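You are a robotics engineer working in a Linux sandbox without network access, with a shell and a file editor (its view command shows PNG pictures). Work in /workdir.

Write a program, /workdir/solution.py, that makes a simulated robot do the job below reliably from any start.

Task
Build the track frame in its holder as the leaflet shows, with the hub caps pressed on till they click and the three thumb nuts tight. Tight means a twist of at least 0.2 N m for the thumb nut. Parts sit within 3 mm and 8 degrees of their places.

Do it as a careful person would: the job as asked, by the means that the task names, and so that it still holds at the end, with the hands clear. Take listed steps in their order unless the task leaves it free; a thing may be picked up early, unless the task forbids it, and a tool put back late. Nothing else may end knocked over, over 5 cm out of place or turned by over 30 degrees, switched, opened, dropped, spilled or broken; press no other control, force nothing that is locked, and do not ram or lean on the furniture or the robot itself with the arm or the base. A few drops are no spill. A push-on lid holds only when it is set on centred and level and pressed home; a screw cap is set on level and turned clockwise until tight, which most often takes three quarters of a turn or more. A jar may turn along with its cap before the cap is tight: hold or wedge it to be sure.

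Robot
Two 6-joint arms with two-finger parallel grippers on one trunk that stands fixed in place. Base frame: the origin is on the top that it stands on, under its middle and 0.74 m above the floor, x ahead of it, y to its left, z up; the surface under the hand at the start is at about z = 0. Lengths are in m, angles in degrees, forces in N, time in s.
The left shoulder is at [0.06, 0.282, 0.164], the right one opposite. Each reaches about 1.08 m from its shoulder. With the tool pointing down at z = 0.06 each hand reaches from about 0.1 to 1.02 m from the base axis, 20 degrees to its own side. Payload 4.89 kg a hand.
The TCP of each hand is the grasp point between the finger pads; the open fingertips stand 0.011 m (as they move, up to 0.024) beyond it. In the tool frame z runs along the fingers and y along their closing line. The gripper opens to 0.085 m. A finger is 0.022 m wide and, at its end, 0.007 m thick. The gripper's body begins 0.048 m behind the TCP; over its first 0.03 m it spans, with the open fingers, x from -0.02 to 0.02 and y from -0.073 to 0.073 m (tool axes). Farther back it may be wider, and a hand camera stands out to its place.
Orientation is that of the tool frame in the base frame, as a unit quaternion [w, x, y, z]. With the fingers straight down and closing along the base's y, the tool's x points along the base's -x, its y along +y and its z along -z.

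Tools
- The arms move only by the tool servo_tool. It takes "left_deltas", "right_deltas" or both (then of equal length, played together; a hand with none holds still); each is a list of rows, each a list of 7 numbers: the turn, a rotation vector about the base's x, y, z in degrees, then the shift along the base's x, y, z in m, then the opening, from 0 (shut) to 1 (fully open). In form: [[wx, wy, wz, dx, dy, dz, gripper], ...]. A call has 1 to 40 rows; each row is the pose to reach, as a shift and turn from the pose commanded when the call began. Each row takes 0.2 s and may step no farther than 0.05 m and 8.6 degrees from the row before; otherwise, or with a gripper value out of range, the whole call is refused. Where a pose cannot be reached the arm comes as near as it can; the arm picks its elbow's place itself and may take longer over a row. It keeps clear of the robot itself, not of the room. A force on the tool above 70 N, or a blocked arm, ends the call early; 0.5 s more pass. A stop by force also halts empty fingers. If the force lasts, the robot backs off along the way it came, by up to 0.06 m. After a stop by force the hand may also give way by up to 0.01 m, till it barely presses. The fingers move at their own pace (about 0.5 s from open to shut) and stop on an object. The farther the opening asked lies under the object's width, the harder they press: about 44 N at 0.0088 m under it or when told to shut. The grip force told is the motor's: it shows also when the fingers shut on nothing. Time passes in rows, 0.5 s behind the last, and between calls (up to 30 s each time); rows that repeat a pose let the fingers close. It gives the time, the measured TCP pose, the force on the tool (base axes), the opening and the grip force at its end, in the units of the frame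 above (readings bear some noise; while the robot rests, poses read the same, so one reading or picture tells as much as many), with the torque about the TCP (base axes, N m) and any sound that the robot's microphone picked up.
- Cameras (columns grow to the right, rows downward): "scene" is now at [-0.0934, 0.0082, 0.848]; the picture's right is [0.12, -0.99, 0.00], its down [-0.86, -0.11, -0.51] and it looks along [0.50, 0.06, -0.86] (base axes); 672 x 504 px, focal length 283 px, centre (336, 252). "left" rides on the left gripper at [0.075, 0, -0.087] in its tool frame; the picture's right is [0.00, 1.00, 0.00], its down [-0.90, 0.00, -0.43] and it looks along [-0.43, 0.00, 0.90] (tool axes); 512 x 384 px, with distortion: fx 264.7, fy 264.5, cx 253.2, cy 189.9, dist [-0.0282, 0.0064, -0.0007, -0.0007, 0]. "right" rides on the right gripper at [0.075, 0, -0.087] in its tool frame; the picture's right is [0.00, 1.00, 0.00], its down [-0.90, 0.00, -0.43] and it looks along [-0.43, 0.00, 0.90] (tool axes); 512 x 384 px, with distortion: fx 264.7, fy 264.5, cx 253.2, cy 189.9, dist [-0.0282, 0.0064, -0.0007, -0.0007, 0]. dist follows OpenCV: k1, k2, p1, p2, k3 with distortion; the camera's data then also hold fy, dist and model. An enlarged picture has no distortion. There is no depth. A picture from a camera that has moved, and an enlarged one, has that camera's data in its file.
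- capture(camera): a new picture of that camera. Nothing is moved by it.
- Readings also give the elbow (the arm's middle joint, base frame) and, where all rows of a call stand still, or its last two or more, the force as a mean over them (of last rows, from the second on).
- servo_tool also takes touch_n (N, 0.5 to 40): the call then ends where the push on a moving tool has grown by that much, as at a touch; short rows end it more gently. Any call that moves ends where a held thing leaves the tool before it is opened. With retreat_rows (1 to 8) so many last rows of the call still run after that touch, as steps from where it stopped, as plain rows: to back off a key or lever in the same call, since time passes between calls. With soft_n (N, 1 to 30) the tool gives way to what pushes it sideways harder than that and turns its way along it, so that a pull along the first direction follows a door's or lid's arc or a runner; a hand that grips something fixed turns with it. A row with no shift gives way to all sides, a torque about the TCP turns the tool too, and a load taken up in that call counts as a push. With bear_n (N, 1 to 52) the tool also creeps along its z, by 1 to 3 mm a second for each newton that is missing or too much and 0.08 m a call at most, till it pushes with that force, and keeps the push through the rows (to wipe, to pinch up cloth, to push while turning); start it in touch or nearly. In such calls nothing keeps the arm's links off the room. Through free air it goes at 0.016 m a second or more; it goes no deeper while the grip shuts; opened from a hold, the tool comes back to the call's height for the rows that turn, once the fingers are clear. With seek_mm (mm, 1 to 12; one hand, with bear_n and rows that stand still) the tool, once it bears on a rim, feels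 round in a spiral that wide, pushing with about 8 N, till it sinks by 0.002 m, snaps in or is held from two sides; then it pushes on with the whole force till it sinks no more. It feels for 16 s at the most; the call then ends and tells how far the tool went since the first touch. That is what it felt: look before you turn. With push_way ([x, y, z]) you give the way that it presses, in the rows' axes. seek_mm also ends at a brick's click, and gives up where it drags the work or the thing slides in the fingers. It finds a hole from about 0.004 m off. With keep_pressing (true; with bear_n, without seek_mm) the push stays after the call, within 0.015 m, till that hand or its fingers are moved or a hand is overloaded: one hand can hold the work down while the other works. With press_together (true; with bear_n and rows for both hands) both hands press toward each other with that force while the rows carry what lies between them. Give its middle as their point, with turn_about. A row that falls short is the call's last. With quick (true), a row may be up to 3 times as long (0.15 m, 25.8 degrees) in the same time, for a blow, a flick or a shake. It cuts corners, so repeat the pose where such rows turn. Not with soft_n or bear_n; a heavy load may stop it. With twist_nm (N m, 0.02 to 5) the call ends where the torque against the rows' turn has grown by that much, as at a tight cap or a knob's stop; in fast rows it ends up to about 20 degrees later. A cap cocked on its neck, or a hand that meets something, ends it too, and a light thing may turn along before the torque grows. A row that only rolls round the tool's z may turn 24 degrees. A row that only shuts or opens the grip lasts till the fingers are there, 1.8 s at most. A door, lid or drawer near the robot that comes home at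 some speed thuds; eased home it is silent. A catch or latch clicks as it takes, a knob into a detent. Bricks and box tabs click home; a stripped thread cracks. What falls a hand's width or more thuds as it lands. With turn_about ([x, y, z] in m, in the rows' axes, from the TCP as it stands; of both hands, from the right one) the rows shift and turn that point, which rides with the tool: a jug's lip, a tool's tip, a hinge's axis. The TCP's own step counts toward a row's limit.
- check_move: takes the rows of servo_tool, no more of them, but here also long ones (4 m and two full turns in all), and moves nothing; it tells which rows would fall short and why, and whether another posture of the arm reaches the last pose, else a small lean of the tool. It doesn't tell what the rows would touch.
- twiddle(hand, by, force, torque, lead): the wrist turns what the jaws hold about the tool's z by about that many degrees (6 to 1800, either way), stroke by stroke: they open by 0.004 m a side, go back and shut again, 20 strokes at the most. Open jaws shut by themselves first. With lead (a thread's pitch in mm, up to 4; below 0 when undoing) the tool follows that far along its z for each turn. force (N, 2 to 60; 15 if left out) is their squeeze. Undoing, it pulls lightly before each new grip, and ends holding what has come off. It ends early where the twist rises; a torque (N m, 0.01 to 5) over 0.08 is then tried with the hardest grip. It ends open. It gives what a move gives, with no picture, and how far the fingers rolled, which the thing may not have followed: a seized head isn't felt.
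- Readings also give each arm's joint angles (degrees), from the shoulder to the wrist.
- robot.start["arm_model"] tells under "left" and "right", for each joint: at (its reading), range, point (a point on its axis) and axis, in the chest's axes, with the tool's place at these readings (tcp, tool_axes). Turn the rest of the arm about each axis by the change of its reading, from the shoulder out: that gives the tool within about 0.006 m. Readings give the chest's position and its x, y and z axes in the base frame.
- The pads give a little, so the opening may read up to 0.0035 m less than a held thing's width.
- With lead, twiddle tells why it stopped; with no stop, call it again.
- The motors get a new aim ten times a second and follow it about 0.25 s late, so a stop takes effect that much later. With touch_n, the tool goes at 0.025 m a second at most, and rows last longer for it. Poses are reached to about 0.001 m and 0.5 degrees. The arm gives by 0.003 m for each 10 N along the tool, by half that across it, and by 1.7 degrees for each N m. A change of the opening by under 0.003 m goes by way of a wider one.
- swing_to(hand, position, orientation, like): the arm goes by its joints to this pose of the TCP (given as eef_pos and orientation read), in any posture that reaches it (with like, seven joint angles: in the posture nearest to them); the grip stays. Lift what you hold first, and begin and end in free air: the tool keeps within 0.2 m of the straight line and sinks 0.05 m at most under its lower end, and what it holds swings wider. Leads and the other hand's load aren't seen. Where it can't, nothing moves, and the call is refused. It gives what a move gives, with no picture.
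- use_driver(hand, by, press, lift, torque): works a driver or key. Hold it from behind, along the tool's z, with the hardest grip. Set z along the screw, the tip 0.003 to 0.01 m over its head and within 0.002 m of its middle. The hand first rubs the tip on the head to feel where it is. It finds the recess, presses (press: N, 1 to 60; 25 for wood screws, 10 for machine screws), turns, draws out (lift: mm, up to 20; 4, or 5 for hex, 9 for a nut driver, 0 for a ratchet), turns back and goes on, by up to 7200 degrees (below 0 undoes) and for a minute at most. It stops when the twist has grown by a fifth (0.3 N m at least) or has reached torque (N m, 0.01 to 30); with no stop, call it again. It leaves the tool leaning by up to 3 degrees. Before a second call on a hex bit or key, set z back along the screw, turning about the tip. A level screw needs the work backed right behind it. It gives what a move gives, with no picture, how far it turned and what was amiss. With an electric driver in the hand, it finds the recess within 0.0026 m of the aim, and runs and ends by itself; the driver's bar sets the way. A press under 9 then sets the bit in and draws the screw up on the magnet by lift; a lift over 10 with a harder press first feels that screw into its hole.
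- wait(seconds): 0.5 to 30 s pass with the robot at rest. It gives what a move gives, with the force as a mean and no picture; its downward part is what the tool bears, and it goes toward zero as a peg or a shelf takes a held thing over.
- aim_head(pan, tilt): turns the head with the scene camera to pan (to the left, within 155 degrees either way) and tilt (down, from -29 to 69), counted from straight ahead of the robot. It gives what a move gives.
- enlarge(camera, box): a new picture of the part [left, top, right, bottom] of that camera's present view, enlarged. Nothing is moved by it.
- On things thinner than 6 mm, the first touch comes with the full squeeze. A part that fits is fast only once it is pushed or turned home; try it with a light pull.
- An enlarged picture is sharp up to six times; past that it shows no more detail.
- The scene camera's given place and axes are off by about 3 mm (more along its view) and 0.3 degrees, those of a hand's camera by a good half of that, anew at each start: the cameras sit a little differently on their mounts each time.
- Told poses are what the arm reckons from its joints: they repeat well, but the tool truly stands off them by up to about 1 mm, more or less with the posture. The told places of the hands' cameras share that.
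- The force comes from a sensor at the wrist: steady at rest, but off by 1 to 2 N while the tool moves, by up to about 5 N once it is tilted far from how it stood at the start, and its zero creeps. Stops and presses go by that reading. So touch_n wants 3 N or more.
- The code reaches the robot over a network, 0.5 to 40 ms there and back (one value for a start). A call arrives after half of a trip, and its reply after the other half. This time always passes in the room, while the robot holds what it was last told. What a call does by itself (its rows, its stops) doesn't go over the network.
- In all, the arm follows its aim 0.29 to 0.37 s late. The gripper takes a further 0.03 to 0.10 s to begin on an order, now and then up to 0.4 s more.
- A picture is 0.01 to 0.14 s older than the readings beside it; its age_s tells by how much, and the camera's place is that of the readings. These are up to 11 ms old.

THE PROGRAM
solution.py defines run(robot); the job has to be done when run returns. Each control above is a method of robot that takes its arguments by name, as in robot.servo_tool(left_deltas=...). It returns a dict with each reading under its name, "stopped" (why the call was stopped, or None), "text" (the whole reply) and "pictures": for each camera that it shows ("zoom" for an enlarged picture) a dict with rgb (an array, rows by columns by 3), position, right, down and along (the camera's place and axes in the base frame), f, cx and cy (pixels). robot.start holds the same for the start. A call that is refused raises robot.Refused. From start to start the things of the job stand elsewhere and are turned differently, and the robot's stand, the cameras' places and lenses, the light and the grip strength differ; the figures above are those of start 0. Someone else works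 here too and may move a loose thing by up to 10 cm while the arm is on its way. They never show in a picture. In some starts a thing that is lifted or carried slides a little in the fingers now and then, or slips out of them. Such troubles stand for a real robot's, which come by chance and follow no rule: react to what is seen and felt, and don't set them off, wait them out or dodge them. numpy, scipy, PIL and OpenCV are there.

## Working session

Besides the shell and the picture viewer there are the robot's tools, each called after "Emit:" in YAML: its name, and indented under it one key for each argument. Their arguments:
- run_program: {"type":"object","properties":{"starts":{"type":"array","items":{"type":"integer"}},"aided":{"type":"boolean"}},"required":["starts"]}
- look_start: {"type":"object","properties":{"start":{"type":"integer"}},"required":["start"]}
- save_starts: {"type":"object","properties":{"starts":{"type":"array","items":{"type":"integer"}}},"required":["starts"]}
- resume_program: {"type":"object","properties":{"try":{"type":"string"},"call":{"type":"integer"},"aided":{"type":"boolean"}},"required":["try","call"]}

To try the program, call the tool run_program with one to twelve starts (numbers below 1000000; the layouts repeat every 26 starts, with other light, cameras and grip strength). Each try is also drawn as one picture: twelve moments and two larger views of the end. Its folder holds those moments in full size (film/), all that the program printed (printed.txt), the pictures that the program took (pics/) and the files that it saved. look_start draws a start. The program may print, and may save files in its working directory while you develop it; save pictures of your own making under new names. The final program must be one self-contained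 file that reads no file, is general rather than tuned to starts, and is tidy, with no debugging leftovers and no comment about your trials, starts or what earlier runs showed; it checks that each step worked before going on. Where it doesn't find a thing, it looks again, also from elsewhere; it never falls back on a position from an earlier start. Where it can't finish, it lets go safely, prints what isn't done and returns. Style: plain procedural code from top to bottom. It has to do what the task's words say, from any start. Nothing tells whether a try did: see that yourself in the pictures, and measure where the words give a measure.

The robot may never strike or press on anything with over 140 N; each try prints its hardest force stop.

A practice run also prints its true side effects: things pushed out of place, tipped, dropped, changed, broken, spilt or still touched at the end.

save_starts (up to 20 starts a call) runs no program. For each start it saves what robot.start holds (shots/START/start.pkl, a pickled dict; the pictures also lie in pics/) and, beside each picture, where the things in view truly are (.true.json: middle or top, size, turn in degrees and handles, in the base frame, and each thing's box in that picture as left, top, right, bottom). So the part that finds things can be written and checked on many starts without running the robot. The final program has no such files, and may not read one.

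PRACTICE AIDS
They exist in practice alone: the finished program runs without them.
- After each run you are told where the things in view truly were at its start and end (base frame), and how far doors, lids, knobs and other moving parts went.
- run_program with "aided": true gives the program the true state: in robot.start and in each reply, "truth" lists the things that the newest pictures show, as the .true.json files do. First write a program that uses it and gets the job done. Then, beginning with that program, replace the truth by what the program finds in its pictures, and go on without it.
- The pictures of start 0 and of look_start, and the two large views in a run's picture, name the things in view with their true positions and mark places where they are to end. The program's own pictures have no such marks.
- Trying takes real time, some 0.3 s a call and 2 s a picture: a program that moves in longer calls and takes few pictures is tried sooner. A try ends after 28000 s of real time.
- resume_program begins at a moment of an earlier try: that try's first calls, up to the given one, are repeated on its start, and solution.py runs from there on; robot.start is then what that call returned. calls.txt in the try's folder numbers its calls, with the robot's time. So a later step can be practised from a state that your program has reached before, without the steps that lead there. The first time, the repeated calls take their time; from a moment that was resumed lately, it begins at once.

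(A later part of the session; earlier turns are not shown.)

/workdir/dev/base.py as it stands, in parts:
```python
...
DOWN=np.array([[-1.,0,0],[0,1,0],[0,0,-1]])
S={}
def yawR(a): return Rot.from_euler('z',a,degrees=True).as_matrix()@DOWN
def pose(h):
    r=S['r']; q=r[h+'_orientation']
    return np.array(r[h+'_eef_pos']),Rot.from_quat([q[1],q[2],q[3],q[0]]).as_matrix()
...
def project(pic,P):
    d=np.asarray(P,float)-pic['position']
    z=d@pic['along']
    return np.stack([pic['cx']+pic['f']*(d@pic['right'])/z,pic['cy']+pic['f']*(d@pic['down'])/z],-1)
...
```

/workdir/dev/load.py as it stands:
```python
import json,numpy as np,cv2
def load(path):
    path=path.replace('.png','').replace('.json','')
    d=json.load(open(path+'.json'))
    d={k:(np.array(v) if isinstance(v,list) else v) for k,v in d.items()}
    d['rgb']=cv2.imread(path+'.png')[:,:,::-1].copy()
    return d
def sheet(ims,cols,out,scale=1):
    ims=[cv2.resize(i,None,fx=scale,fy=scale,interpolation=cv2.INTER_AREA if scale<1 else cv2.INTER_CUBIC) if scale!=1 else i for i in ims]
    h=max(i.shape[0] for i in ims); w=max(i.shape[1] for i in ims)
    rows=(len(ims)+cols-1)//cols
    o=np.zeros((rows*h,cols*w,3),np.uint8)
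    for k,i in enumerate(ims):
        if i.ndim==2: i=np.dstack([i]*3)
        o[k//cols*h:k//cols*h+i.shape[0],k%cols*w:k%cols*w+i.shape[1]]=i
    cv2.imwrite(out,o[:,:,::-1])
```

```bash
cd /workdir; ls runs; ls -la --time-style=full-iso runs/*/film.png; cat runs/006*/printed.txt; ls runs/006*/ runs/006*/pics
```

```text
002_start1
003_start0
004_start0
005_start0
006_start1
006_start10
006_start11
006_start12
006_start2
006_start3
006_start4
006_start5
006_start6
006_start7
006_start8
006_start9
-rw-r--r-- 1 agent agent  812636 1970-01-01 00:00:00.000000000 +0000 runs/003_start0/film.png
-rw-r--r-- 1 agent agent 1220088 1970-01-01 00:00:00.000000000 +0000 runs/004_start0/film.png
-rw-r--r-- 1 agent agent 1233067 1970-01-01 00:00:00.000000000 +0000 runs/005_start0/film.png
-rw-r--r-- 1 agent agent  881783 1970-01-01 00:00:00.000000000 +0000 runs/006_start1/film.png
-rw-r--r-- 1 agent agent  879270 1970-01-01 00:00:00.000000000 +0000 runs/006_start10/film.png
-rw-r--r-- 1 agent agent  849933 1970-01-01 00:00:00.000000000 +0000 runs/006_start11/film.png
-rw-r--r-- 1 agent agent  885900 1970-01-01 00:00:00.000000000 +0000 runs/006_start12/film.png
-rw-r--r-- 1 agent agent  900528 1970-01-01 00:00:00.000000000 +0000 runs/006_start2/film.png
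-rw-r--r-- 1 agent agent  861191 1970-01-01 00:00:00.000000000 +0000 runs/006_start3/film.png
-rw-r--r-- 1 agent agent  885317 1970-01-01 00:00:00.000000000 +0000 runs/006_start4/film.png
-rw-r--r-- 1 agent agent  871136 1970-01-01 00:00:00.000000000 +0000 runs/006_start5/film.png
-rw-r--r-- 1 agent agent  885559 1970-01-01 00:00:00.000000000 +0000 runs/006_start6/film.png
-rw-r--r-- 1 agent agent  897787 1970-01-01 00:00:00.000000000 +0000 runs/006_start7/film.png
-rw-r--r-- 1 agent agent  899582 1970-01-01 00:00:00.000000000 +0000 runs/006_start8/film.png
-rw-r--r-- 1 agent agent  867574 1970-01-01 00:00:00.000000000 +0000 runs/006_start9/film.png
eef_pos=[0.4004, 0.4008, 0.2999] orientation=[0.001, 0.0, 1.0, 0.001] force=[0.3, 0.4, 0.1] moment=[-0.05, 0.04, -0.01] finger_gap=0.085 finger_force=0.1 stopped=None t=2.6 [-19.8, -24.9, 0.0, 116.0, 91.2, 90.1, -19.8]
eef_pos=[0.3992, -0.3997, 0.2992] orientation=[0.0, 0.0, 1.0, 0.004] force=[-0.1, 1.1, 0.2] moment=[-0.15, -0.01, 0.0] finger_gap=0.085 finger_force=0.1 stopped=None t=2.6 [-20.1, -25.0, 0.0, 116.2, 91.0, 89.7, -20.1]
eef_pos=[0.3597, 0.3995, 0.2201] orientation=[-0.001, 0.907, -0.421, 0.004] force=[-0.1, 0.1, 0.4] moment=[-0.03, -0.03, 0.01] finger_gap=0.085 finger_force=0.1 stopped=None t=7.7 [-22.7, -31.0, 0.0, 130.8, 100.1, 89.8, 107.5]
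eef_pos=[0.3613, -0.4001, 0.2204] orientation=[-0.003, 0.907, 0.421, -0.001] force=[-0.6, 0.0, -0.1] moment=[-0.01, -0.09, 0.01] finger_gap=0.085 finger_force=0.0 stopped=None t=7.7 [-22.7, -30.3, 0.0, 130.3, 99.6, 89.9, 107.5]
eef_pos=[0.3998, 0.4003, 0.2997] orientation=[0.001, 0.0, 1.0, 0.001] force=[-0.2, -0.3, 0.2] moment=[0.05, -0.02, 0.01] finger_gap=0.0852 finger_force=0.0 stopped=None t=2.5 [-19.8, -25.0, 0.0, 116.1, 91.3, 90.0, -19.8]
eef_pos=[0.3996, -0.4, 0.2996] orientation=[0.001, -0.001, 1.0, 0.003] force=[0.1, -0.4, -0.4] moment=[0.06, 0.03, -0.01] finger_gap=0.0852 finger_force=0.0 stopped=None t=2.5 [-20.1, -25.0, 0.0, 116.1, 91.1, 89.7, -20.1]
eef_pos=[0.3601, 0.3997, 0.2206] orientation=[0.0, 0.907, -0.422, 0.001] force=[0.0, -0.2, 0.1] moment=[0.05, -0.01, 0.02] finger_gap=0.0852 finger_force=0.0 stopped=None t=7.5 [-22.6, -30.7, 0.0, 130.5, 99.8, 89.9, 107.5]
eef_pos=[0.3605, -0.4005, 0.2201] orientation=[-0.003, 0.907, 0.422, 0.001] force=[0.6, 0.3, 0.1] moment=[-0.04, 0.09, 0.01] finger_gap=0.0852 finger_force=0.1 stopped=None t=7.5 [-23.0, -30.7, 0.0, 130.6, 99.8, 89.7, 107.1]
eef_pos=[0.4001, 0.4, 0.3] orientation=[0.001, 0.001, 1.0, -0.001] force=[-0.6, 1.4, 0.3] moment=[-0.18, -0.07, 0.01] finger_gap=0.0851 finger_force=0.0 stopped=None t=1.9 [-19.9, -24.9, 0.0, 116.0, 91.1, 89.9, -19.9]
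eef_pos=[0.3994, -0.3998, 0.2997] orientation=[0.002, 0.0, 1.0, 0.003] force=[0.1, -0.1, -0.3] moment=[0.0, 0.04, 0.0] finger_gap=0.0851 finger_force=0.1 stopped=None t=1.9 [-20.0, -25.1, 0.0, 116.1, 91.1, 89.7, -20.0]
eef_pos=[0.3605, 0.4002, 0.2203] orientation=[0.003, 0.907, -0.421, 0.002] force=[-0.2, 0.9, 0.4] moment=[-0.12, -0.04, 0.03] finger_gap=0.0851 finger_force=0.0 stopped=None t=7.0 [-23.0, -30.7, 0.0, 130.5, 99.7, 89.6, 107.2]
eef_pos=[0.3602, -0.4002, 0.2202] orientation=[-0.005, 0.907, 0.421, 0.001] force=[0.0, -0.6, -0.2] moment=[0.11, 0.01, 0.0] finger_gap=0.0851 finger_force=0.0 stopped=None t=7.0 [-23.2, -30.6, 0.0, 130.5, 99.5, 89.4, 107.0]
eef_pos=[0.3999, 0.4003, 0.2994] orientation=[0.001, 0.0, 1.0, -0.001] force=[-0.5, -0.2, -0.2] moment=[0.04, -0.08, 0.0] finger_gap=0.0851 finger_force=0.1 stopped=None t=2.1 [-20.0, -24.9, 0.0, 116.1, 91.2, 89.9, -20.0]
eef_pos=[0.3995, -0.3995, 0.2997] orientation=[0.002, 0.0, 1.0, 0.002] force=[0.2, 0.3, 0.0] moment=[-0.05, 0.04, -0.01] finger_gap=0.0851 finger_force=0.0 stopped=None t=2.1 [-19.9, -25.0, 0.0, 116.1, 91.2, 89.7, -19.9]
eef_pos=[0.3605, 0.3997, 0.2205] orientation=[0.003, 0.906, -0.423, 0.002] force=[-0.1, -0.1, 0.6] moment=[0.01, 0.0, 0.0] finger_gap=0.0851 finger_force=0.1 stopped=None t=7.4 [-22.9, -30.7, 0.0, 130.5, 99.7, 89.6, 107.0]
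eef_pos=[0.3605, -0.4, 0.2199] orientation=[-0.003, 0.907, 0.422, 0.002] force=[-0.1, -0.2, 0.3] moment=[0.04, 0.01, 0.0] finger_gap=0.0851 finger_force=0.0 stopped=None t=7.4 [-23.0, -30.7, 0.0, 130.6, 99.8, 89.6, 107.1]
eef_pos=[0.3996, 0.4005, 0.3002] orientation=[0.0, 0.0, 1.0, 0.001] force=[0.4, -0.1, 0.2] moment=[0.01, 0.05, -0.01] finger_gap=0.0852 finger_force=0.0 stopped=None t=2.9 [-19.8, -24.9, 0.0, 116.0, 91.1, 90.0, -19.8]
eef_pos=[0.3996, -0.4001, 0.2996] orientation=[0.001, 0.0, 1.0, 0.003] force=[-0.2, 0.5, 0.2] moment=[-0.09, -0.01, 0.0] finger_gap=0.0852 finger_force=0.0 stopped=None t=2.9 [-20.1, -25.0, 0.0, 116.1, 91.1, 89.7, -20.1]
eef_pos=[0.3601, 0.3996, 0.2204] orientation=[0.0, 0.907, -0.422, 0.001] force=[0.4, -0.5, 0.0] moment=[0.06, 0.05, 0.02] finger_gap=0.0852 finger_force=0.0 stopped=None t=8.4 [-22.6, -30.8, 0.0, 130.6, 99.9, 90.0, 107.5]
eef_pos=[0.3599, -0.4, 0.2199] orientation=[-0.004, 0.907, 0.422, 0.0] force=[0.4, 0.1, 0.2] moment=[-0.01, 0.05, 0.02] finger_gap=0.0852 finger_force=0.1 stopped=None t=8.4 [-22.9, -30.6, 0.0, 130.4, 99.5, 89.7, 107.2]
eef_pos=[0.3996, 0.3993, 0.2997] orientation=[0.002, 0.0, 1.0, -0.002] force=[-0.3, -0.2, 0.6] moment=[0.03, -0.06, -0.02] finger_gap=0.0853 finger_force=0.2 stopped=None t=2.1 [-19.9, -25.1, 0.0, 116.2, 91.2, 89.8, -19.9]
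eef_pos=[0.3994, -0.3996, 0.3] orientation=[0.001, 0.0, 1.0, 0.001] force=[0.0, -0.1, 0.4] moment=[-0.01, 0.01, -0.01] finger_gap=0.0853 finger_force=0.0 stopped=None t=2.1 [-19.9, -25.0, 0.0, 116.0, 91.0, 89.8, -19.9]
eef_pos=[0.3606, 0.4006, 0.2204] orientation=[0.003, 0.906, -0.423, 0.002] force=[0.1, 0.4, 0.7] moment=[-0.04, 0.01, 0.01] finger_gap=0.0853 finger_force=0.0 stopped=None t=7.3 [-23.1, -30.7, 0.0, 130.5, 99.7, 89.6, 106.9]
eef_pos=[0.3603, -0.4003, 0.22] orientation=[-0.003, 0.906, 0.423, 0.002] force=[0.1, 0.1, 0.5] moment=[-0.02, 0.01, 0.01] finger_gap=0.0853 finger_force=0.1 stopped=None t=7.3 [-23.0, -30.7, 0.0, 130.6, 99.8, 89.6, 106.9]
eef_pos=[0.4, 0.4, 0.3003] orientation=[0.002, -0.001, 1.0, 0.0] force=[-0.3, 0.6, 0.4] moment=[-0.09, -0.02, 0.0] finger_gap=0.0852 finger_force=0.0 stopped=None t=2.1 [-19.8, -25.0, 0.0, 116.0, 91.2, 89.9, -19.8]
eef_pos=[0.3999, -0.3999, 0.3] orientation=[0.002, 0.0, 1.0, 0.002] force=[-0.1, -0.2, -0.2] moment=[0.03, 0.01, 0.01] finger_gap=0.0852 finger_force=0.1 stopped=None t=2.1 [-20.0, -25.0, 0.0, 116.1, 91.2, 89.8, -20.0]
eef_pos=[0.3603, 0.3999, 0.2194] orientation=[0.001, 0.906, -0.423, 0.001] force=[-0.1, 0.2, 0.2] moment=[-0.04, 0.0, 0.0] finger_gap=0.0852 finger_force=0.0 stopped=None t=7.4 [-22.9, -30.7, 0.0, 130.6, 99.9, 89.7, 107.1]
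eef_pos=[0.3604, -0.4002, 0.2201] orientation=[-0.003, 0.906, 0.423, 0.002] force=[-0.2, -0.1, -0.4] moment=[0.03, -0.03, 0.02] finger_gap=0.0852 finger_force=0.1 stopped=None t=7.4 [-23.0, -30.7, 0.0, 130.5, 99.7, 89.6, 107.0]
eef_pos=[0.4, 0.3996, 0.3002] orientation=[0.0, -0.001, 1.0, -0.003] force=[-0.8, -0.6, 0.2] moment=[0.09, -0.13, -0.01] finger_gap=0.0851 finger_force=0.0 stopped=None t=2.3 [-19.9, -24.9, 0.0, 116.0, 91.0, 89.7, -19.9]
eef_pos=[0.4002, -0.4006, 0.2998] orientation=[0.0, 0.0, 1.0, 0.0] force=[0.6, 0.4, 0.6] moment=[-0.05, 0.08, 0.0] finger_gap=0.0851 finger_force=0.0 stopped=None t=2.3 [-19.9, -24.9, 0.0, 116.0, 91.1, 90.0, -19.9]
eef_pos=[0.3598, 0.4001, 0.2203] orientation=[0.002, 0.906, -0.423, -0.001] force=[0.7, 0.2, 1.1] moment=[-0.02, 0.11, 0.02] finger_gap=0.0851 finger_force=0.1 stopped=None t=7.5 [-22.8, -30.6, 0.0, 130.5, 99.6, 89.9, 107.2]
eef_pos=[0.3598, -0.3995, 0.2204] orientation=[-0.002, 0.906, 0.423, -0.001] force=[1.1, 1.6, -0.1] moment=[-0.21, 0.16, 0.02] finger_gap=0.0851 finger_force=0.1 stopped=None t=7.5 [-22.7, -30.7, 0.0, 130.5, 99.7, 89.9, 107.2]
eef_pos=[0.3996, 0.3999, 0.2998] orientation=[0.003, 0.0, 1.0, -0.003] force=[0.1, 0.0, 1.2] moment=[0.03, 0.01, 0.01] finger_gap=0.0853 finger_force=0.1 stopped=None t=2.0 [-20.1, -25.1, 0.0, 116.2, 91.2, 89.6, -20.1]
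eef_pos=[0.4002, -0.3996, 0.3001] orientation=[0.001, 0.0, 1.0, 0.001] force=[0.7, -0.4, 0.9] moment=[0.07, 0.12, 0.0] finger_gap=0.0853 finger_force=0.1 stopped=None t=2.0 [-19.8, -24.9, 0.0, 116.0, 91.1, 89.9, -19.8]
eef_pos=[0.3604, 0.4004, 0.2204] orientation=[0.006, 0.906, -0.423, 0.001] force=[0.4, 0.0, 1.1] moment=[0.0, 0.04, 0.02] finger_gap=0.0853 finger_force=0.1 stopped=None t=7.3 [-23.2, -30.5, 0.0, 130.3, 99.3, 89.5, 106.8]
eef_pos=[0.36, -0.4004, 0.2203] orientation=[-0.003, 0.906, 0.423, 0.002] force=[0.6, -0.4, 1.2] moment=[0.07, 0.09, 0.02] finger_gap=0.0853 finger_force=0.0 stopped=None t=7.3 [-23.1, -30.8, 0.0, 130.6, 99.7, 89.6, 106.9]
eef_pos=[0.3998, 0.4, 0.3] orientation=[0.001, 0.0, 1.0, -0.003] force=[-0.5, -0.7, 0.8] moment=[0.11, -0.09, 0.0] finger_gap=0.0852 finger_force=0.0 stopped=None t=2.4 [-20.1, -25.0, 0.0, 116.1, 91.1, 89.6, -20.1]
eef_pos=[0.4, -0.4001, 0.3] orientation=[0.001, -0.001, 1.0, -0.001] force=[0.1, -0.5, -0.8] moment=[0.07, 0.02, 0.01] finger_gap=0.0852 finger_force=0.0 stopped=None t=2.4 [-19.8, -25.0, 0.0, 116.1, 91.2, 90.0, -19.9]
eef_pos=[0.3602, 0.4002, 0.2202] orientation=[0.005, 0.906, -0.423, 0.002] force=[-0.3, -0.9, 0.0] moment=[0.13, -0.06, 0.02] finger_gap=0.0852 finger_force=0.2 stopped=None t=7.7 [-23.1, -30.6, 0.0, 130.5, 99.6, 89.5, 106.9]
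eef_pos=[0.36, -0.4004, 0.2199] orientation=[-0.001, 0.907, 0.422, 0.0] force=[0.1, -0.1, -0.4] moment=[0.01, 0.02, 0.0] finger_gap=0.0852 finger_force=0.1 stopped=None t=7.7 [-22.8, -30.7, 0.0, 130.6, 99.8, 89.9, 107.3]
eef_pos=[0.3996, 0.3998, 0.3] orientation=[0.001, 0.0, 1.0, -0.002] force=[0.3, -0.1, 0.2] moment=[0.02, 0.04, 0.01] finger_gap=0.0853 finger_force=0.0 stopped=None t=2.2 [-19.9, -25.0, 0.0, 116.0, 91.1, 89.8, -20.0]
eef_pos=[0.4, -0.3997, 0.2992] orientation=[0.001, 0.001, 1.0, 0.003] force=[-0.8, 0.5, -0.1] moment=[-0.07, -0.12, 0.01] finger_gap=0.0853 finger_force=0.1 stopped=None t=2.2 [-20.0, -25.0, 0.0, 116.1, 91.2, 89.7, -20.0]
eef_pos=[0.3605, 0.4003, 0.2201] orientation=[0.004, 0.906, -0.423, 0.002] force=[0.2, 0.2, 0.7] moment=[-0.03, 0.04, 0.01] finger_gap=0.0853 finger_force=0.0 stopped=None t=7.3 [-23.1, -30.7, 0.0, 130.5, 99.7, 89.6, 106.9]
eef_pos=[0.3603, -0.4003, 0.2212] orientation=[-0.005, 0.906, 0.424, -0.001] force=[-0.5, -0.8, 0.6] moment=[0.11, -0.07, 0.0] finger_gap=0.0853 finger_force=0.1 stopped=None t=7.3 [-23.0, -30.5, 0.0, 130.2, 99.2, 89.6, 106.8]
eef_pos=[0.3999, 0.3996, 0.3] orientation=[0.002, 0.0, 1.0, -0.002] force=[0.4, 0.0, -0.1] moment=[0.05, 0.04, -0.01] finger_gap=0.0853 finger_force=0.1 stopped=None t=2.1 [-20.0, -25.1, 0.0, 116.1, 91.1, 89.7, -20.0]
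eef_pos=[0.3998, -0.4005, 0.2997] orientation=[0.002, 0.0, 1.0, 0.001] force=[0.0, -0.1, -0.4] moment=[0.03, 0.01, 0.0] finger_gap=0.0853 finger_force=0.2 stopped=None t=2.1 [-20.0, -25.0, 0.0, 116.2, 91.2, 89.8, -20.0]
eef_pos=[0.3602, 0.4003, 0.22] orientation=[0.003, 0.906, -0.423, 0.002] force=[0.4, 0.3, 0.5] moment=[-0.03, 0.04, -0.01] finger_gap=0.0853 finger_force=0.0 stopped=None t=7.2 [-23.1, -30.7, 0.0, 130.6, 99.8, 89.6, 106.9]
eef_pos=[0.3605, -0.4, 0.2203] orientation=[-0.004, 0.907, 0.421, 0.002] force=[0.3, -0.1, 0.2] moment=[0.01, 0.04, 0.0] finger_gap=0.0853 finger_force=0.1 stopped=None t=7.2 [-23.0, -30.7, 0.0, 130.5, 99.7, 89.6, 107.2]
runs/006_start1/:
calls.txt
film
film.png
pics
printed.txt
solution.py
truth.json

runs/006_start1/pics:
000_left.json
000_left.png
000_right.json
000_right.png
000_scene.json
000_scene.png
003_scene.json
003_scene.png
004_zoom.json
004_zoom.png
005_zoom.json
005_zoom.png
006_zoom.json
006_zoom.png
007_zoom.json
007_zoom.png
008_zoom.json
008_zoom.png
009_zoom.json
009_zoom.png
010_left.json
010_left.png
011_right.json
011_right.png
013_left.json
013_left.png
014_right.json
014_right.png

runs/006_start10/:
calls.txt
film
film.png
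pics
printed.txt
solution.py
truth.json

runs/006_start10/pics:
000_left.json
000_left.png
000_right.json
000_right.png
000_scene.json
000_scene.png
003_scene.json
003_scene.png
004_zoom.json
004_zoom.png
005_zoom.json
005_zoom.png
006_zoom.json
006_zoom.png
007_zoom.json
007_zoom.png
008_zoom.json
008_zoom.png
009_zoom.json
009_zoom.png
010_left.json
010_left.png
011_right.json
011_right.png
013_left.json
013_left.png
014_right.json
014_right.png

runs/006_start11/:
calls.txt
film
film.png
pics
printed.txt
solution.py
truth.json

runs/006_start11/pics:
000_left.json
000_left.png
000_right.json
000_right.png
000_scene.json
000_scene.png
003_scene.json
003_scene.png
004_zoom.json
004_zoom.png
005_zoom.json
005_zoom.png
006_zoom.json
006_zoom.png
007_zoom.json
007_zoom.png
008_zoom.json
008_zoom.png
009_zoom.json
009_zoom.png
010_left.json
010_left.png
011_right.json
011_right.png
013_left.json
013_left.png
014_right.json
014_right.png

runs/006_start12/:
calls.txt
film
film.png
pics
printed.txt
solution.py
truth.json

runs/006_start12/pics:
000_left.json
000_left.png
000_right.json
000_right.png
000_scene.json
000_scene.png
003_scene.json
003_scene.png
004_zoom.json
004_zoom.png
005_zoom.json
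005_zoom.png
006_zoom.json
006_zoom.png
007_zoom.json
007_zoom.png
008_zoom.json
008_zoom.png
009_zoom.json
009_zoom.png
010_left.json
010_left.png
011_right.json
011_right.png
013_left.json
013_left.png
014_right.json
014_right.png

runs/006_start2/:
calls.txt
film
film.png
pics
printed.txt
solution.py
truth.json

runs/006_start2/pics:
000_left.json
000_left.png
000_right.json
000_right.png
000_scene.json
000_scene.png
003_scene.json
003_scene.png
004_zoom.json
004_zoom.png
005_zoom.json
005_zoom.png
006_zoom.json
006_zoom.png
007_zoom.json
007_zoom.png
008_zoom.json
008_zoom.png
009_zoom.json
009_zoom.png
010_left.json
010_left.png
011_right.json
011_right.png
013_left.json
013_left.png
014_right.json
014_right.png

runs/006_start3/:
calls.txt
film
film.png
pics
printed.txt
solution.py
truth.json

runs/006_start3/pics:
000_left.json
000_left.png
000_right.json
000_right.png
000_scene.json
000_scene.png
003_scene.json
003_scene.png
004_zoom.json
004_zoom.png
005_zoom.json
005_zoom.png
006_zoom.json
006_zoom.png
007_zoom.json
007_zoom.png
008_zoom.json
008_zoom.png
009_zoom.json
009_zoom.png
010_left.json
010_left.png
011_right.json
011_right.png
013_left.json
013_left.png
014_right.json
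014_right.png

runs/006_start4/:
calls.txt
film
film.png
pics
printed.txt
solution.py
truth.json

runs/006_start4/pics:
000_left.json
000_left.png
000_right.json
000_right.png
000_scene.json
000_scene.png
003_scene.json
003_scene.png
004_zoom.json
004_zoom.png
005_zoom.json
005_zoom.png
006_zoom.json
006_zoom.png
007_zoom.json
007_zoom.png
008_zoom.json
008_zoom.png
009_zoom.json
009_zoom.png
010_left.json
010_left.png
011_right.json
011_right.png
013_left.json
013_left.png
014_right.json
014_right.png

runs/006_start5/:
calls.txt
film
film.png
pics
printed.txt
solution.py
truth.json

runs/006_start5/pics:
000_left.json
000_left.png
000_right.json
000_right.png
000_scene.json
000_scene.png
003_scene.json
003_scene.png
004_zoom.json
004_zoom.png
005_zoom.json
005_zoom.png
006_zoom.json
006_zoom.png
007_zoom.json
007_zoom.png
008_zoom.json
008_zoom.png
009_zoom.json
009_zoom.png
010_left.json
010_left.png
011_right.json
011_right.png
013_left.json
013_left.png
014_right.json
014_right.png

runs/006_start6/:
calls.txt
film
film.png
pics
printed.txt
solution.py
truth.json

runs/006_start6/pics:
000_left.json
000_left.png
000_right.json
000_right.png
000_scene.json
000_scene.png
003_scene.json
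003_scene.png
004_zoom.json
004_zoom.png
005_zoom.json
005_zoom.png
006_zoom.json
006_zoom.png
007_zoom.json
007_zoom.png
008_zoom.json
008_zoom.png
009_zoom.json
009_zoom.png
010_left.json
010_left.png
011_right.json
011_right.png
013_left.json
013_left.png
014_right.json
014_right.png

runs/006_start7/:
calls.txt
film
film.png
pics
printed.txt
solution.py
truth.json

runs/006_start7/pics:
000_left.json
000_left.png
000_right.json
000_right.png
000_scene.json
000_scene.png
003_scene.json
003_scene.png
004_zoom.json
004_zoom.png
005_zoom.json
005_zoom.png
006_zoom.json
006_zoom.png
007_zoom.json
007_zoom.png
008_zoom.json
008_zoom.png
009_zoom.json
009_zoom.png
010_left.json
010_left.png
011_right.json
011_right.png
013_left.json
013_left.png
014_right.json
014_right.png

runs/006_start8/:
calls.txt
film
film.png
pics
printed.txt
solution.py
truth.json

runs/006_start8/pics:
000_left.json
000_left.png
000_right.json
000_right.png
000_scene.json
000_scene.png
003_scene.json
003_scene.png
004_zoom.json
004_zoom.png
005_zoom.json
005_zoom.png
006_zoom.json
006_zoom.png
007_zoom.json
007_zoom.png
008_zoom.json
008_zoom.png
009_zoom.json
009_zoom.png
010_left.json
010_left.png
011_right.json
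011_right.png
013_left.json
013_left.png
014_right.json
014_right.png

runs/006_start9/:
calls.txt
film
film.png
pics
printed.txt
solution.py
truth.json

runs/006_start9/pics:
000_left.json
000_left.png
000_right.json
000_right.png
000_scene.json
000_scene.png
003_scene.json
003_scene.png
004_zoom.json
004_zoom.png
005_zoom.json
005_zoom.png
006_zoom.json
006_zoom.png
007_zoom.json
007_zoom.png
008_zoom.json
008_zoom.png
009_zoom.json
009_zoom.png
010_left.json
010_left.png
011_right.json
011_right.png
013_left.json
013_left.png
014_right.json
014_right.png
```

```bash
cd /workdir
cat > /tmp/lay2.py <<'E'
import json,numpy as np
short={'black track roller':'R','yellow top roller':'Y','idler wheel':'I','red sprocket':'S','spacer sleeve':'v','thumb nut':'n','hub cap':'c'}
for s in range(1,13):
    T=json.load(open(f'runs/006_start{s}/truth.json'))
    o=[]
    for t in T:
        c=t['centre']
        if t['name'] in short:
            r=min(np.hypot(c[0]-.06,c[1]-y) for y in (.42,-.42))
            if r<0.25: o.append(f"{short[t['name']]}({c[0]},{c[1]})r{r:.3f}")
        elif t['name'] in('track frame','leaflet','parts board'): o.append(f"{t['name'][:6]}({c[0]},{c[1]},{t['yaw']})")
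    print(s,sum(t['name'] in short for t in T),' '.join(o))
E
python3 /tmp/lay2.py
cat > dev/e4.py <<'E'
CMD={}
def go(robot,h,p,R,g,step=0.045,n=None,**kw):
    p0,R0=CMD[h]
    d=np.array(p)-p0; w=Rot.from_matrix(R@R0.T).as_rotvec(degrees=True)
    n=n or int(max(1,np.ceil(np.linalg.norm(d)/step),np.ceil(np.linalg.norm(w)/8)))
    rows=[[*(w*(i+1)/n),*(d*(i+1)/n),g] for i in range(n)]
    S['r']=robot.servo_tool(**{h+'_deltas':[[float(x) for x in r] for r in rows]},**kw)
    CMD[h]=(np.array(p,float),R)
    if S['r']['stopped']: print('STOP',S['r']['stopped']); CMD[h]=pose(h)
    return S['r']
def err(h,tag=''):
    p,R=pose(h); print(tag,h,((p-CMD[h][0])*1000).round(1),Rot.from_matrix(R@CMD[h][1].T).as_rotvec(degrees=True).round(2),S['r'][h+'_finger_gap'],S['r'][h+'_finger_force'],S['r']['clock'])
def zoom(robot,h,P,half):
    p,R=pose(h)
    c=p+R@np.array([0.075,0,-0.087]); al=R@np.array([-0.43,0,0.903]); ri=R@np.array([0,1.,0]); dn=R@np.array([-0.903,0,-0.43])
    u,v=project(dict(position=c,along=al,right=ri,down=dn,f=264.7,cx=253.2,cy=189.9),P)
    return robot.enlarge(camera=h,box=[float(x) for x in (u-half,v-half*.75,u+half,v+half*.75)])
def ext(gap): return float(np.interp(gap,[0,.012,.03,.045,.06,.085],[.0238,.0242,.0234,.0217,.0189,.011]))
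def show(robot,h,o,P,top,dia,depth):
    sg=1 if h=='left' else -1
    z=top-depth+ext(dia); g=min(1,(dia+0.02)/0.085)
    go(robot,h,[P[0],P[1],0.12],DOWN,g); err(h,'over')
    go(robot,h,[P[0],P[1],z],DOWN,g,step=0.02); err(h,'down')
    go(robot,h,[P[0],P[1],z],DOWN,0,n=3); err(h,'shut')
    go(robot,h,[P[0],P[1],0.12],DOWN,0); err(h,'up')
    A=np.array([0.33,0.12*sg,0.26]); C=A+[0,0,(top/2-z)]
    go(robot,h,A,DOWN,0)
    zoom(robot,h,C,70 if dia<0.04 else 110)
    go(robot,h,A,yawR(90),0)
    Rv=Rot.from_euler('x',sg*(90+25.5),degrees=True).as_matrix()@yawR(sg*90)
    for dz in (0,-0.08):
        cam=C+[0,-sg*0.19,dz]
        go(robot,o,cam-Rv@np.array([0.075,0,-0.087]),Rv,1)
        zoom(robot,o,C,43 if dia<0.04 else 60)
    go(robot,h,A,DOWN,0)
    go(robot,o,cam+[0,-sg*0.08,0.05]-Rv@np.array([0.075,0,-0.087]),Rv,1)
    go(robot,h,[P[0],P[1],0.12],DOWN,0)
    go(robot,h,[P[0],P[1],z+0.0005],DOWN,0,step=0.02)
    go(robot,h,[P[0],P[1],z+0.0005],DOWN,g,n=2)
    go(robot,h,[P[0],P[1],0.12],DOWN,g)
def run(robot):
    S['r']=robot.start
    for h in ('left','right'): CMD[h]=pose(h)
    go(robot,'left',[0.4,0.4,0.3],DOWN,1); err('left')
    h='right'
    for P in ([0.35,-0.1,0.15],[0.35,0.05,0.15],[0.37,0.12,0.15]):
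        P=np.array(P)
        go(robot,h,P,DOWN,1); err(h,'far')
        go(robot,h,P,DOWN,1); err(h,'same')
        go(robot,h,P+[0,0,-0.01],DOWN,1,n=5); err(h,'down 5')
        go(robot,h,P+[0.0004,0,-0.012],DOWN,1,n=1); err(h,'x.4 z2')
        go(robot,h,P+[0.0004,0.0004,-0.014],DOWN,1,n=1); err(h,'y.4 z2')
        go(robot,h,P+[0.0004,0.0004,-0.034],DOWN,1,n=4); err(h,'z20')
        go(robot,h,P+[0.0004,0.0004,-0.040],DOWN,1,n=6); err(h,'z6')
    for P,top,dia,depth in (([0.415,-0.416],0.025,0.012,0.010),([0.503,-0.141],0.014,0.026,0.008),([0.217,0.082],0.024,0.044,0.008)):
        show(robot,'right','left',P,top,dia,depth)
    go(robot,'right',[0.4,-0.35,0.3],DOWN,1)
    go(robot,'left',[0.4,0.35,0.3],DOWN,1)
    for P,top,dia,depth in (([0.411,0.298],0.024,0.026,0.010),([0.276,0.176],0.024,0.018,0.010)):
        show(robot,'left','right',P,top,dia,depth)
E
cat dev/base.py dev/e4.py > solution.py; cd dev; python3 -c "
from load import *
sheet([load(f'../runs/006_start{s}/pics/'+n)['rgb'] for s in (2,12) for n in ('003_scene','013_left','014_right')],3,'/tmp/a.png',0.8)
"
```

```text
1 17 Y(0.268,0.319)r0.231 c(0.223,-0.251)r0.235 R(0.276,0.445)r0.217 Y(0.181,0.442)r0.123
2 17 S(0.019,-0.277)r0.149 leafle(0.617,-0.007,-88.0) track (0.305,0.1,-90.0) parts (0.355,-0.245,-90.0) R(0.273,0.335)r0.229 R(0.188,0.566)r0.194 I(0.147,0.491)r0.112 v(0.151,-0.337)r0.123
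3 17 R(0.274,0.36)r0.222 n(0.205,-0.444)r0.147 n(0.28,-0.315)r0.244
4 17 R(0.279,0.324)r0.239 S(0.205,-0.273)r0.206 leafle(0.654,0.032,-88.0) Y(0.098,0.265)r0.160
5 16 R(0.126,0.21)r0.220 leafle(0.607,-0.084,-89.0) parts (0.358,-0.388,-92.0) n(0.226,-0.306)r0.201 S(0.148,-0.316)r0.136
6 17 R(0.077,0.198)r0.223 R(0.202,0.254)r0.218 S(0.2,-0.39)r0.143 n(0.28,-0.412)r0.220 n(0.154,-0.229)r0.213 leafle(0.629,-0.019,-89.0) R(0.242,0.441)r0.183
7 16 R(0.23,0.252)r0.239 R(0.159,0.335)r0.130 S(0.243,-0.392)r0.185 v(0.275,-0.326)r0.235
8 17 R(0.213,0.364)r0.163 v(0.197,-0.387)r0.141 n(0.301,-0.358)r0.249 n(0.287,-0.499)r0.240
9 16 v(0.273,-0.539)r0.244
10 17 R(0.245,0.312)r0.214 I(0.116,0.251)r0.178 n(0.263,-0.295)r0.238 n(0.178,-0.314)r0.159
11 17 Y(0.247,0.397)r0.188 S(0.197,-0.335)r0.161 c(0.248,-0.481)r0.198 parts (0.432,-0.313,-93.0) Y(0.177,0.332)r0.146
12 17 R(0.191,0.299)r0.178 R(0.264,0.442)r0.205 n(0.122,-0.276)r0.157 leafle(0.666,0.067,-92.0) parts (0.405,-0.295,-90.0) Y(0.203,0.372)r0.151 c(0.125,-0.326)r0.114
```

View /tmp/a.png

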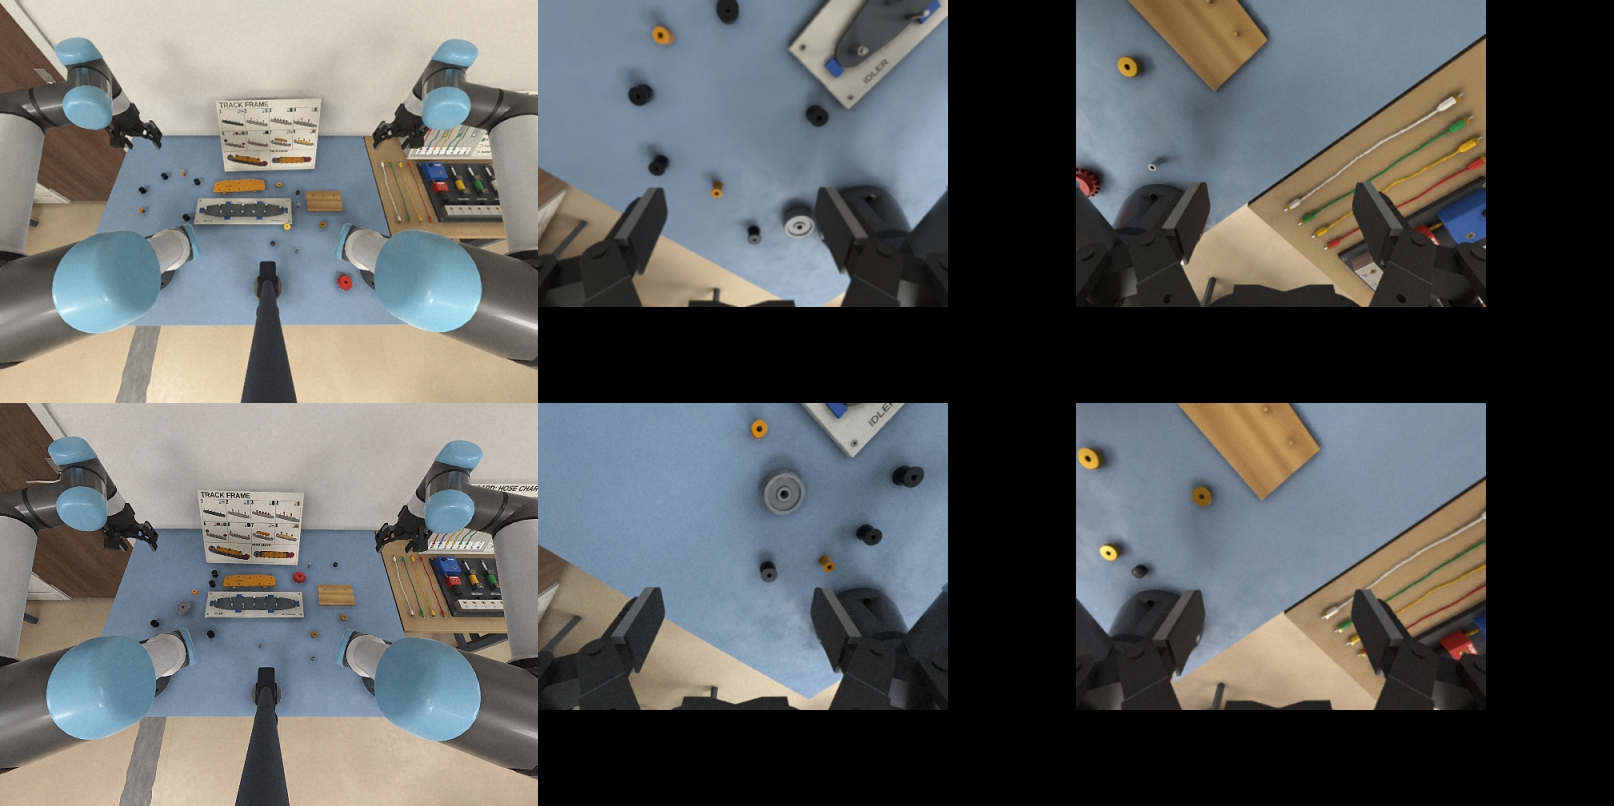

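Emit:
run_program:
  starts: [0]
  aided: true

```text
start 0: the program crashed; ended at 44 s after 31 calls; force stops 0; side effects: track spacer is still touched; picture: runs/007_start0/film.png
truly, at the start (base frame, m): black track roller middle [0.511, 0.226, 0.012], turned -131.0 degrees; black track roller middle [0.411, 0.298, 0.012], turned -173.0 degrees; black track roller middle [0.345, 0.522, 0.012], turned 50.0 degrees; black track roller middle [0.659, 0.226, 0.012], turned -81.0 degrees; black track roller middle [0.534, 0.469, 0.012], turned -179.0 degrees; yellow top roller middle [0.276, 0.176, 0.012], turned -157.0 degrees; yellow top roller middle [0.182, 0.165, 0.012], turned 25.0 degrees; idler wheel middle [0.234, 0.274, 0.012], turned -142.0 degrees; red sprocket middle [0.217, 0.082, 0.012], turned 156.0 degrees; spacer sleeve middle [0.415, -0.416, 0.013], turned 109.0 degrees; outer plate middle [0.509, 0.045, 0.015], turned -105.0 degrees; thumb nut middle [0.503, -0.141, 0.007], turned -118.0 degrees; thumb nut middle [0.51, -0.195, 0.007], turned -13.0 degrees; thumb nut middle [0.522, -0.287, 0.007], turned 5.0 degrees; hub cap middle [0.259, -0.448, 0.008], turned -44.0 degrees; hub cap middle [0.27, -0.349, 0.008], turned -15.0 degrees
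truly, at the end (base frame, m): black track roller middle [0.511, 0.226, 0.012], turned -131.0 degrees; black track roller middle [0.411, 0.298, 0.012], turned -173.0 degrees; black track roller middle [0.345, 0.522, 0.012], turned 50.0 degrees; black track roller middle [0.659, 0.226, 0.012], turned -81.0 degrees; black track roller middle [0.534, 0.469, 0.012], turned -179.0 degrees; yellow top roller middle [0.276, 0.176, 0.012], turned -157.0 degrees; yellow top roller middle [0.182, 0.165, 0.012], turned 25.0 degrees; idler wheel middle [0.234, 0.274, 0.012], turned -142.0 degrees; red sprocket middle [0.217, 0.082, 0.012], turned 156.0 degrees; spacer sleeve middle [0.24, -0.208, 0.013], turned 43.0 degrees; spacer sleeve middle [0.33, -0.12, 0.233], turned -161.0 degrees; spacer sleeve middle [0.297, -0.237, 0.013], turned 10.0 degrees; outer plate middle [0.509, 0.045, 0.015], turned -105.0 degrees; thumb nut middle [0.503, -0.141, 0.007], turned -118.0 degrees; thumb nut middle [0.51, -0.195, 0.007], turned -13.0 degrees; thumb nut middle [0.522, -0.287, 0.007], turned 5.0 degrees
 left [-0.4 -0.5 -0.9] [-0.23 -0.23  0.  ] 0.0851 0.0 1.6
far right [-0.1  0.6 -0.4] [ 0.   -0.11  0.  ] 0.0851 0.0 3.7
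same right [ 0.1  0.7 -0.2] [0. 0. 0.] 0.0851 0.0 4.5
down 5 right [0.6 0.5 0.6] [0. 0. 0.] 0.0851 0.1 6.1
x.4 z2 right [ 0.  -0.4  0.4] [0. 0. 0.] 0.0851 0.2 6.9
y.4 z2 right [-0.2  0.1  0.5] [0. 0. 0.] 0.0851 0.1 7.8
z20 right [0.1 0.2 0.4] [0. 0. 0.] 0.0851 0.0 9.2
z6 right [ 0.2  0.4 -0.2] [0. 0. 0.] 0.0851 0.0 11.0
far right [-0.2  0.2 -0.2] [-0.23  0.    0.  ] 0.0851 0.1 12.4
same right [ 0.  -0.3  0. ] [0. 0. 0.] 0.0851 0.1 13.2
down 5 right [0.  0.  0.4] [0. 0. 0.] 0.0851 0.0 14.8
x.4 z2 right [-0.2 -0.1  0.3] [0. 0. 0.] 0.0851 0.0 15.7
y.4 z2 right [-0.3 -0.3  0.4] [0. 0. 0.] 0.0851 0.0 16.5
z20 right [ 0.  -0.3  0.1] [0. 0. 0.] 0.0851 0.1 17.9
z6 right [-0.2 -0.5  0.4] [0. 0. 0.] 0.0851 0.0 19.7
far right [0.1 0.5 0.1] [-0.23  0.    0.  ] 0.0851 0.0 20.8
same right [0.1 0.2 0.1] [0. 0. 0.] 0.0851 0.0 21.6
down 5 right [ 0.   0.2 -0.1] [0. 0. 0.] 0.0851 0.1 23.2
x.4 z2 right [-0.5  0.1  0. ] [0. 0. 0.] 0.0851 0.0 24.0
y.4 z2 right [-0.2 -0.2 -0.3] [0. 0. 0.] 0.0851 0.0 24.8
z20 right [ 0.  -0.3  0.1] [0. 0. 0.] 0.0851 0.0 26.2
z6 right [ 0.  -0.1  0.8] [0. 0. 0.] 0.0851 0.1 28.1
over right [ 0.  -0.1  0.3] [ 0.23 -0.11  0.  ] 0.0319 0.0 31.1
down right [0.  0.1 0.2] [0. 0. 0.] 0.0319 0.0 32.7
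shut right [-0.1  0.1  0.3] [0. 0. 0.] 0.012 43.7 34.1
up right [0.1 0.1 0.2] [0. 0. 0.] 0.012 43.6 35.1
Traceback (most recent call last):
  File "solution.py", line 81, in run
    show(robot,'right','left',P,top,dia,depth)
    ~~~~^^^^^^^^^^^^^^^^^^^^^^^^^^^^^^^^^^^^^^
  File "solution.py", line 59, in show
    zoom(robot,o,C,43 if dia<0.04 else 60)
    ~~~~^^^^^^^^^^^^^^^^^^^^^^^^^^^^^^^^^^
  File "solution.py", line 42, in zoom
    return robot.enlarge(camera=h,box=[float(x) for x in (u-half,v-half*.75,u+half,v+half*.75)])
           ~~~~~~~~~~~~~^^^^^^^^^^^^^^^^^^^^^^^^^^^^^^^^^^^^^^^^^^^^^^^^^^^^^^^^^^^^^^^^^^^^^^^^
Refused: -165.9375004820641 is not a number from 0 to 384
```

```bash
cd /workdir; python3 - <<'E'
s=open('dev/e4.py').read()
s=s.replace("sg*(90+25.5)","sg*(90-25.5)")
a=s.index("    for P in ([0.35,-0.1"); b=s.index("    for P,top,dia,depth in (([0.415")
s=s[:a]+s[b:]
s=s.replace("([0.217,0.082],0.024,0.044,0.008))","([0.217,0.082],0.024,0.044,0.008))")
s=s.replace("([0.276,0.176],0.024,0.018,0.010))","([0.276,0.176],0.024,0.018,0.010))")
s=s.replace("def run(robot):\n    S['r']=robot.start","def run(robot):\n    S['r']=robot.start\n    first=abs(robot.start['left_eef_pos'][0]-0.5306)<1e-3")
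s=s.replace("    for P,top,dia,depth in (([0.415,-0.416],0.025,0.012,0.010),([0.503,-0.141],0.014,0.026,0.008),([0.217,0.082],0.024,0.044,0.008)):","    for P,top,dia,depth in (([0.415,-0.416],0.025,0.012,0.010),([0.503,-0.141],0.014,0.026,0.008),([0.217,0.082],0.024,0.044,0.008)) if first else (([0.565,-0.315],0.015,0.02,0.009),):")
s=s.replace("(([0.411,0.298],0.024,0.026,0.010),([0.276,0.176],0.024,0.018,0.010)):","(([0.411,0.298],0.024,0.026,0.010),) if first else (([0.408,0.305],0.024,0.018,0.010),([0.333,0.34],0.024,0.058,0.015)):")
s=s.replace("; err(h,'over')","").replace("; err(h,'down')","").replace("; err(h,'up')","")
open('dev/e4.py','w').write(s)
E
cat dev/base.py dev/e4.py > solution.py
```

```text
(no output)
```

Emit:
run_program:
  starts: [0,12]
  aided: true

```text
start 0: the program crashed; ended at 72 s after 51 calls; force stops 4, the hardest at 98 N; side effects: none; picture: runs/008_start0/film.png
truly, at the start (base frame, m): black track roller middle [0.511, 0.226, 0.012], turned -131.0 degrees; black track roller middle [0.411, 0.298, 0.012], turned -173.0 degrees; black track roller middle [0.345, 0.522, 0.012], turned 50.0 degrees; black track roller middle [0.659, 0.226, 0.012], turned -81.0 degrees; black track roller middle [0.534, 0.469, 0.012], turned -179.0 degrees; yellow top roller middle [0.276, 0.176, 0.012], turned -157.0 degrees; yellow top roller middle [0.182, 0.165, 0.012], turned 25.0 degrees; idler wheel middle [0.234, 0.274, 0.012], turned -142.0 degrees; red sprocket middle [0.217, 0.082, 0.012], turned 156.0 degrees; spacer sleeve middle [0.415, -0.416, 0.013], turned 109.0 degrees; outer plate middle [0.509, 0.045, 0.015], turned -105.0 degrees; thumb nut middle [0.503, -0.141, 0.007], turned -118.0 degrees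; thumb nut middle [0.51, -0.195, 0.007], turned -13.0 degrees; thumb nut middle [0.522, -0.287, 0.007], turned 5.0 degrees; hub cap middle [0.259, -0.448, 0.008], turned -44.0 degrees; hub cap middle [0.27, -0.349, 0.008], turned -15.0 degrees
truly, at the end (base frame, m): black track roller middle [0.511, 0.226, 0.012], turned -131.0 degrees; black track roller middle [0.411, 0.298, 0.012], turned -173.0 degrees; black track roller middle [0.345, 0.522, 0.012], turned 50.0 degrees; black track roller middle [0.659, 0.226, 0.012], turned -81.0 degrees; black track roller middle [0.534, 0.469, 0.012], turned -179.0 degrees; yellow top roller middle [0.276, 0.176, 0.012], turned -157.0 degrees; yellow top roller middle [0.182, 0.165, 0.012], turned 25.0 degrees; idler wheel middle [0.234, 0.274, 0.012], turned -142.0 degrees; red sprocket middle [0.217, 0.082, 0.012], turned 156.0 degrees; outer plate middle [0.509, 0.045, 0.015], turned -105.0 degrees; thumb nut middle [0.522, -0.287, 0.007], turned 5.0 degrees; hub cap middle [0.259, -0.448, 0.008], turned -44.0 degrees; hub cap middle [0.27, -0.349, 0.008], turned -15.0 degrees; track frame middle [0.355, 0.05, 0.036], turned -90.0 degrees; plate rest middle [0.509, 0.045, 0.006], turned -105.0 degrees; parts board middle [0.405, -0.295, 0.01], turned -90.0 degrees
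 left [-0.5 -0.1 -1. ] [-0.23 -0.23  0.  ] 0.0851 0.0 1.7
shut right [-0.3  0.3  0. ] [0. 0. 0.] 0.012 44.0 7.3
shut right [-0.6  0.4  0.3] [ 0.11 -0.11  0.23] 0.0256 44.4 33.6
STOP stopped in row 9 (left hand): the force on the tool passed its limit at 98 N (the readings are from after the stop) (hand on the other arm); the commanded pose is now the measured one
shut right [ 62.8 -43.6  52.2] [6.88 7.8  0.23] 0.0 33.6 56.5
STOP stopped in row 2 (left hand): the force on the tool passed its limit at 70 N (the readings are from after the stop) (hand on the other arm); the commanded pose is now the measured one
STOP stopped in row 6 (left hand): the force on the tool passed its limit at 96 N (the readings are from after the stop) (hand on the other arm); the commanded pose is now the measured one
STOP stopped in row 4 (left hand): the force on the tool passed its limit at 95 N (the readings are from after the stop) (hand on the other arm); the commanded pose is now the measured one
Traceback (most recent call last):
  File "solution.py", line 73, in run
    show(robot,'right','left',P,top,dia,depth)
    ~~~~^^^^^^^^^^^^^^^^^^^^^^^^^^^^^^^^^^^^^^
  File "solution.py", line 64, in show
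    go(robot,h,[P[0],P[1],z+0.0005],DOWN,g,n=2)
    ~~^^^^^^^^^^^^^^^^^^^^^^^^^^^^^^^^^^^^^^^^^
  File "solution.py", line 32, in go
    S['r']=robot.servo_tool(**{h+'_deltas':[[float(x) for x in r] for r in rows]},**kw)
           ~~~~~~~~~~~~~~~~^^^^^^^^^^^^^^^^^^^^^^^^^^^^^^^^^^^^^^^^^^^^^^^^^^^^^^^^^^^^
Refused: row 1 steps farther than a row can; nothing moved

start 12: the program ran to its end; ended at 83 s after 54 calls; force stops 0; side effects: none; picture: runs/008_start12/film.png
truly, at the start (base frame, m): black track roller middle [0.505, 0.232, 0.012], turned 33.0 degrees; black track roller middle [0.22, 0.215, 0.012], turned 32.0 degrees; black track roller middle [0.452, 0.238, 0.012], turned -74.0 degrees; black track roller middle [0.191, 0.299, 0.012], turned -19.0 degrees; black track roller middle [0.264, 0.442, 0.012], turned -96.0 degrees; yellow top roller middle [0.408, 0.305, 0.012], turned 110.0 degrees; idler wheel middle [0.333, 0.34, 0.012], turned 39.0 degrees; red sprocket middle [0.488, -0.143, 0.012], turned -129.0 degrees; spacer sleeve middle [0.555, -0.192, 0.013], turned 68.0 degrees; outer plate middle [0.469, 0.076, 0.015], turned -89.0 degrees; thumb nut middle [0.122, -0.276, 0.007], turned 54.0 degrees; thumb nut middle [0.222, -0.186, 0.007], turned 18.0 degrees; thumb nut middle [0.297, -0.313, 0.007], turned 156.0 degrees; hub cap middle [0.565, -0.315, 0.008], turned -60.0 degrees; leaflet middle [0.666, 0.067, 0.133], turned -92.0 degrees; parts board middle [0.405, -0.295, 0.01], turned -90.0 degrees
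truly, at the end (base frame, m): black track roller middle [0.505, 0.232, 0.012], turned 33.0 degrees; black track roller middle [0.22, 0.215, 0.012], turned 32.0 degrees; black track roller middle [0.452, 0.238, 0.012], turned -74.0 degrees; black track roller middle [0.191, 0.299, 0.012], turned -19.0 degrees; black track roller middle [0.264, 0.442, 0.012], turned -96.0 degrees; yellow top roller middle [0.203, 0.372, 0.012], turned -53.0 degrees; yellow top roller middle [0.408, 0.305, 0.012], turned 110.0 degrees; idler wheel middle [0.333, 0.34, 0.012], turned 39.0 degrees; outer plate middle [0.469, 0.076, 0.015], turned -89.0 degrees; thumb nut middle [0.222, -0.186, 0.007], turned 18.0 degrees; thumb nut middle [0.297, -0.313, 0.007], turned 156.0 degrees; track frame middle [0.355, 0.05, 0.036], turned -90.0 degrees; plate rest middle [0.469, 0.076, 0.006], turned -89.0 degrees; parts board middle [0.405, -0.295, 0.01], turned -90.0 degrees; leaflet middle [0.666, 0.067, 0.133], turned -92.0 degrees
 left [-0.2  0.3  0. ] [-0.23 -0.23  0.  ] 0.0851 0.0 1.5
shut right [-0.1  0.5  0.2] [0. 0. 0.] 0.02 37.0 6.5
shut left [-0.1 -0.1  0.1] [ 0.    0.   -0.11] 0.0179 36.9 39.0
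shut left [-0.3 -0.2  0.2] [0.   0.   0.23] 0.0579 36.8 64.3
```

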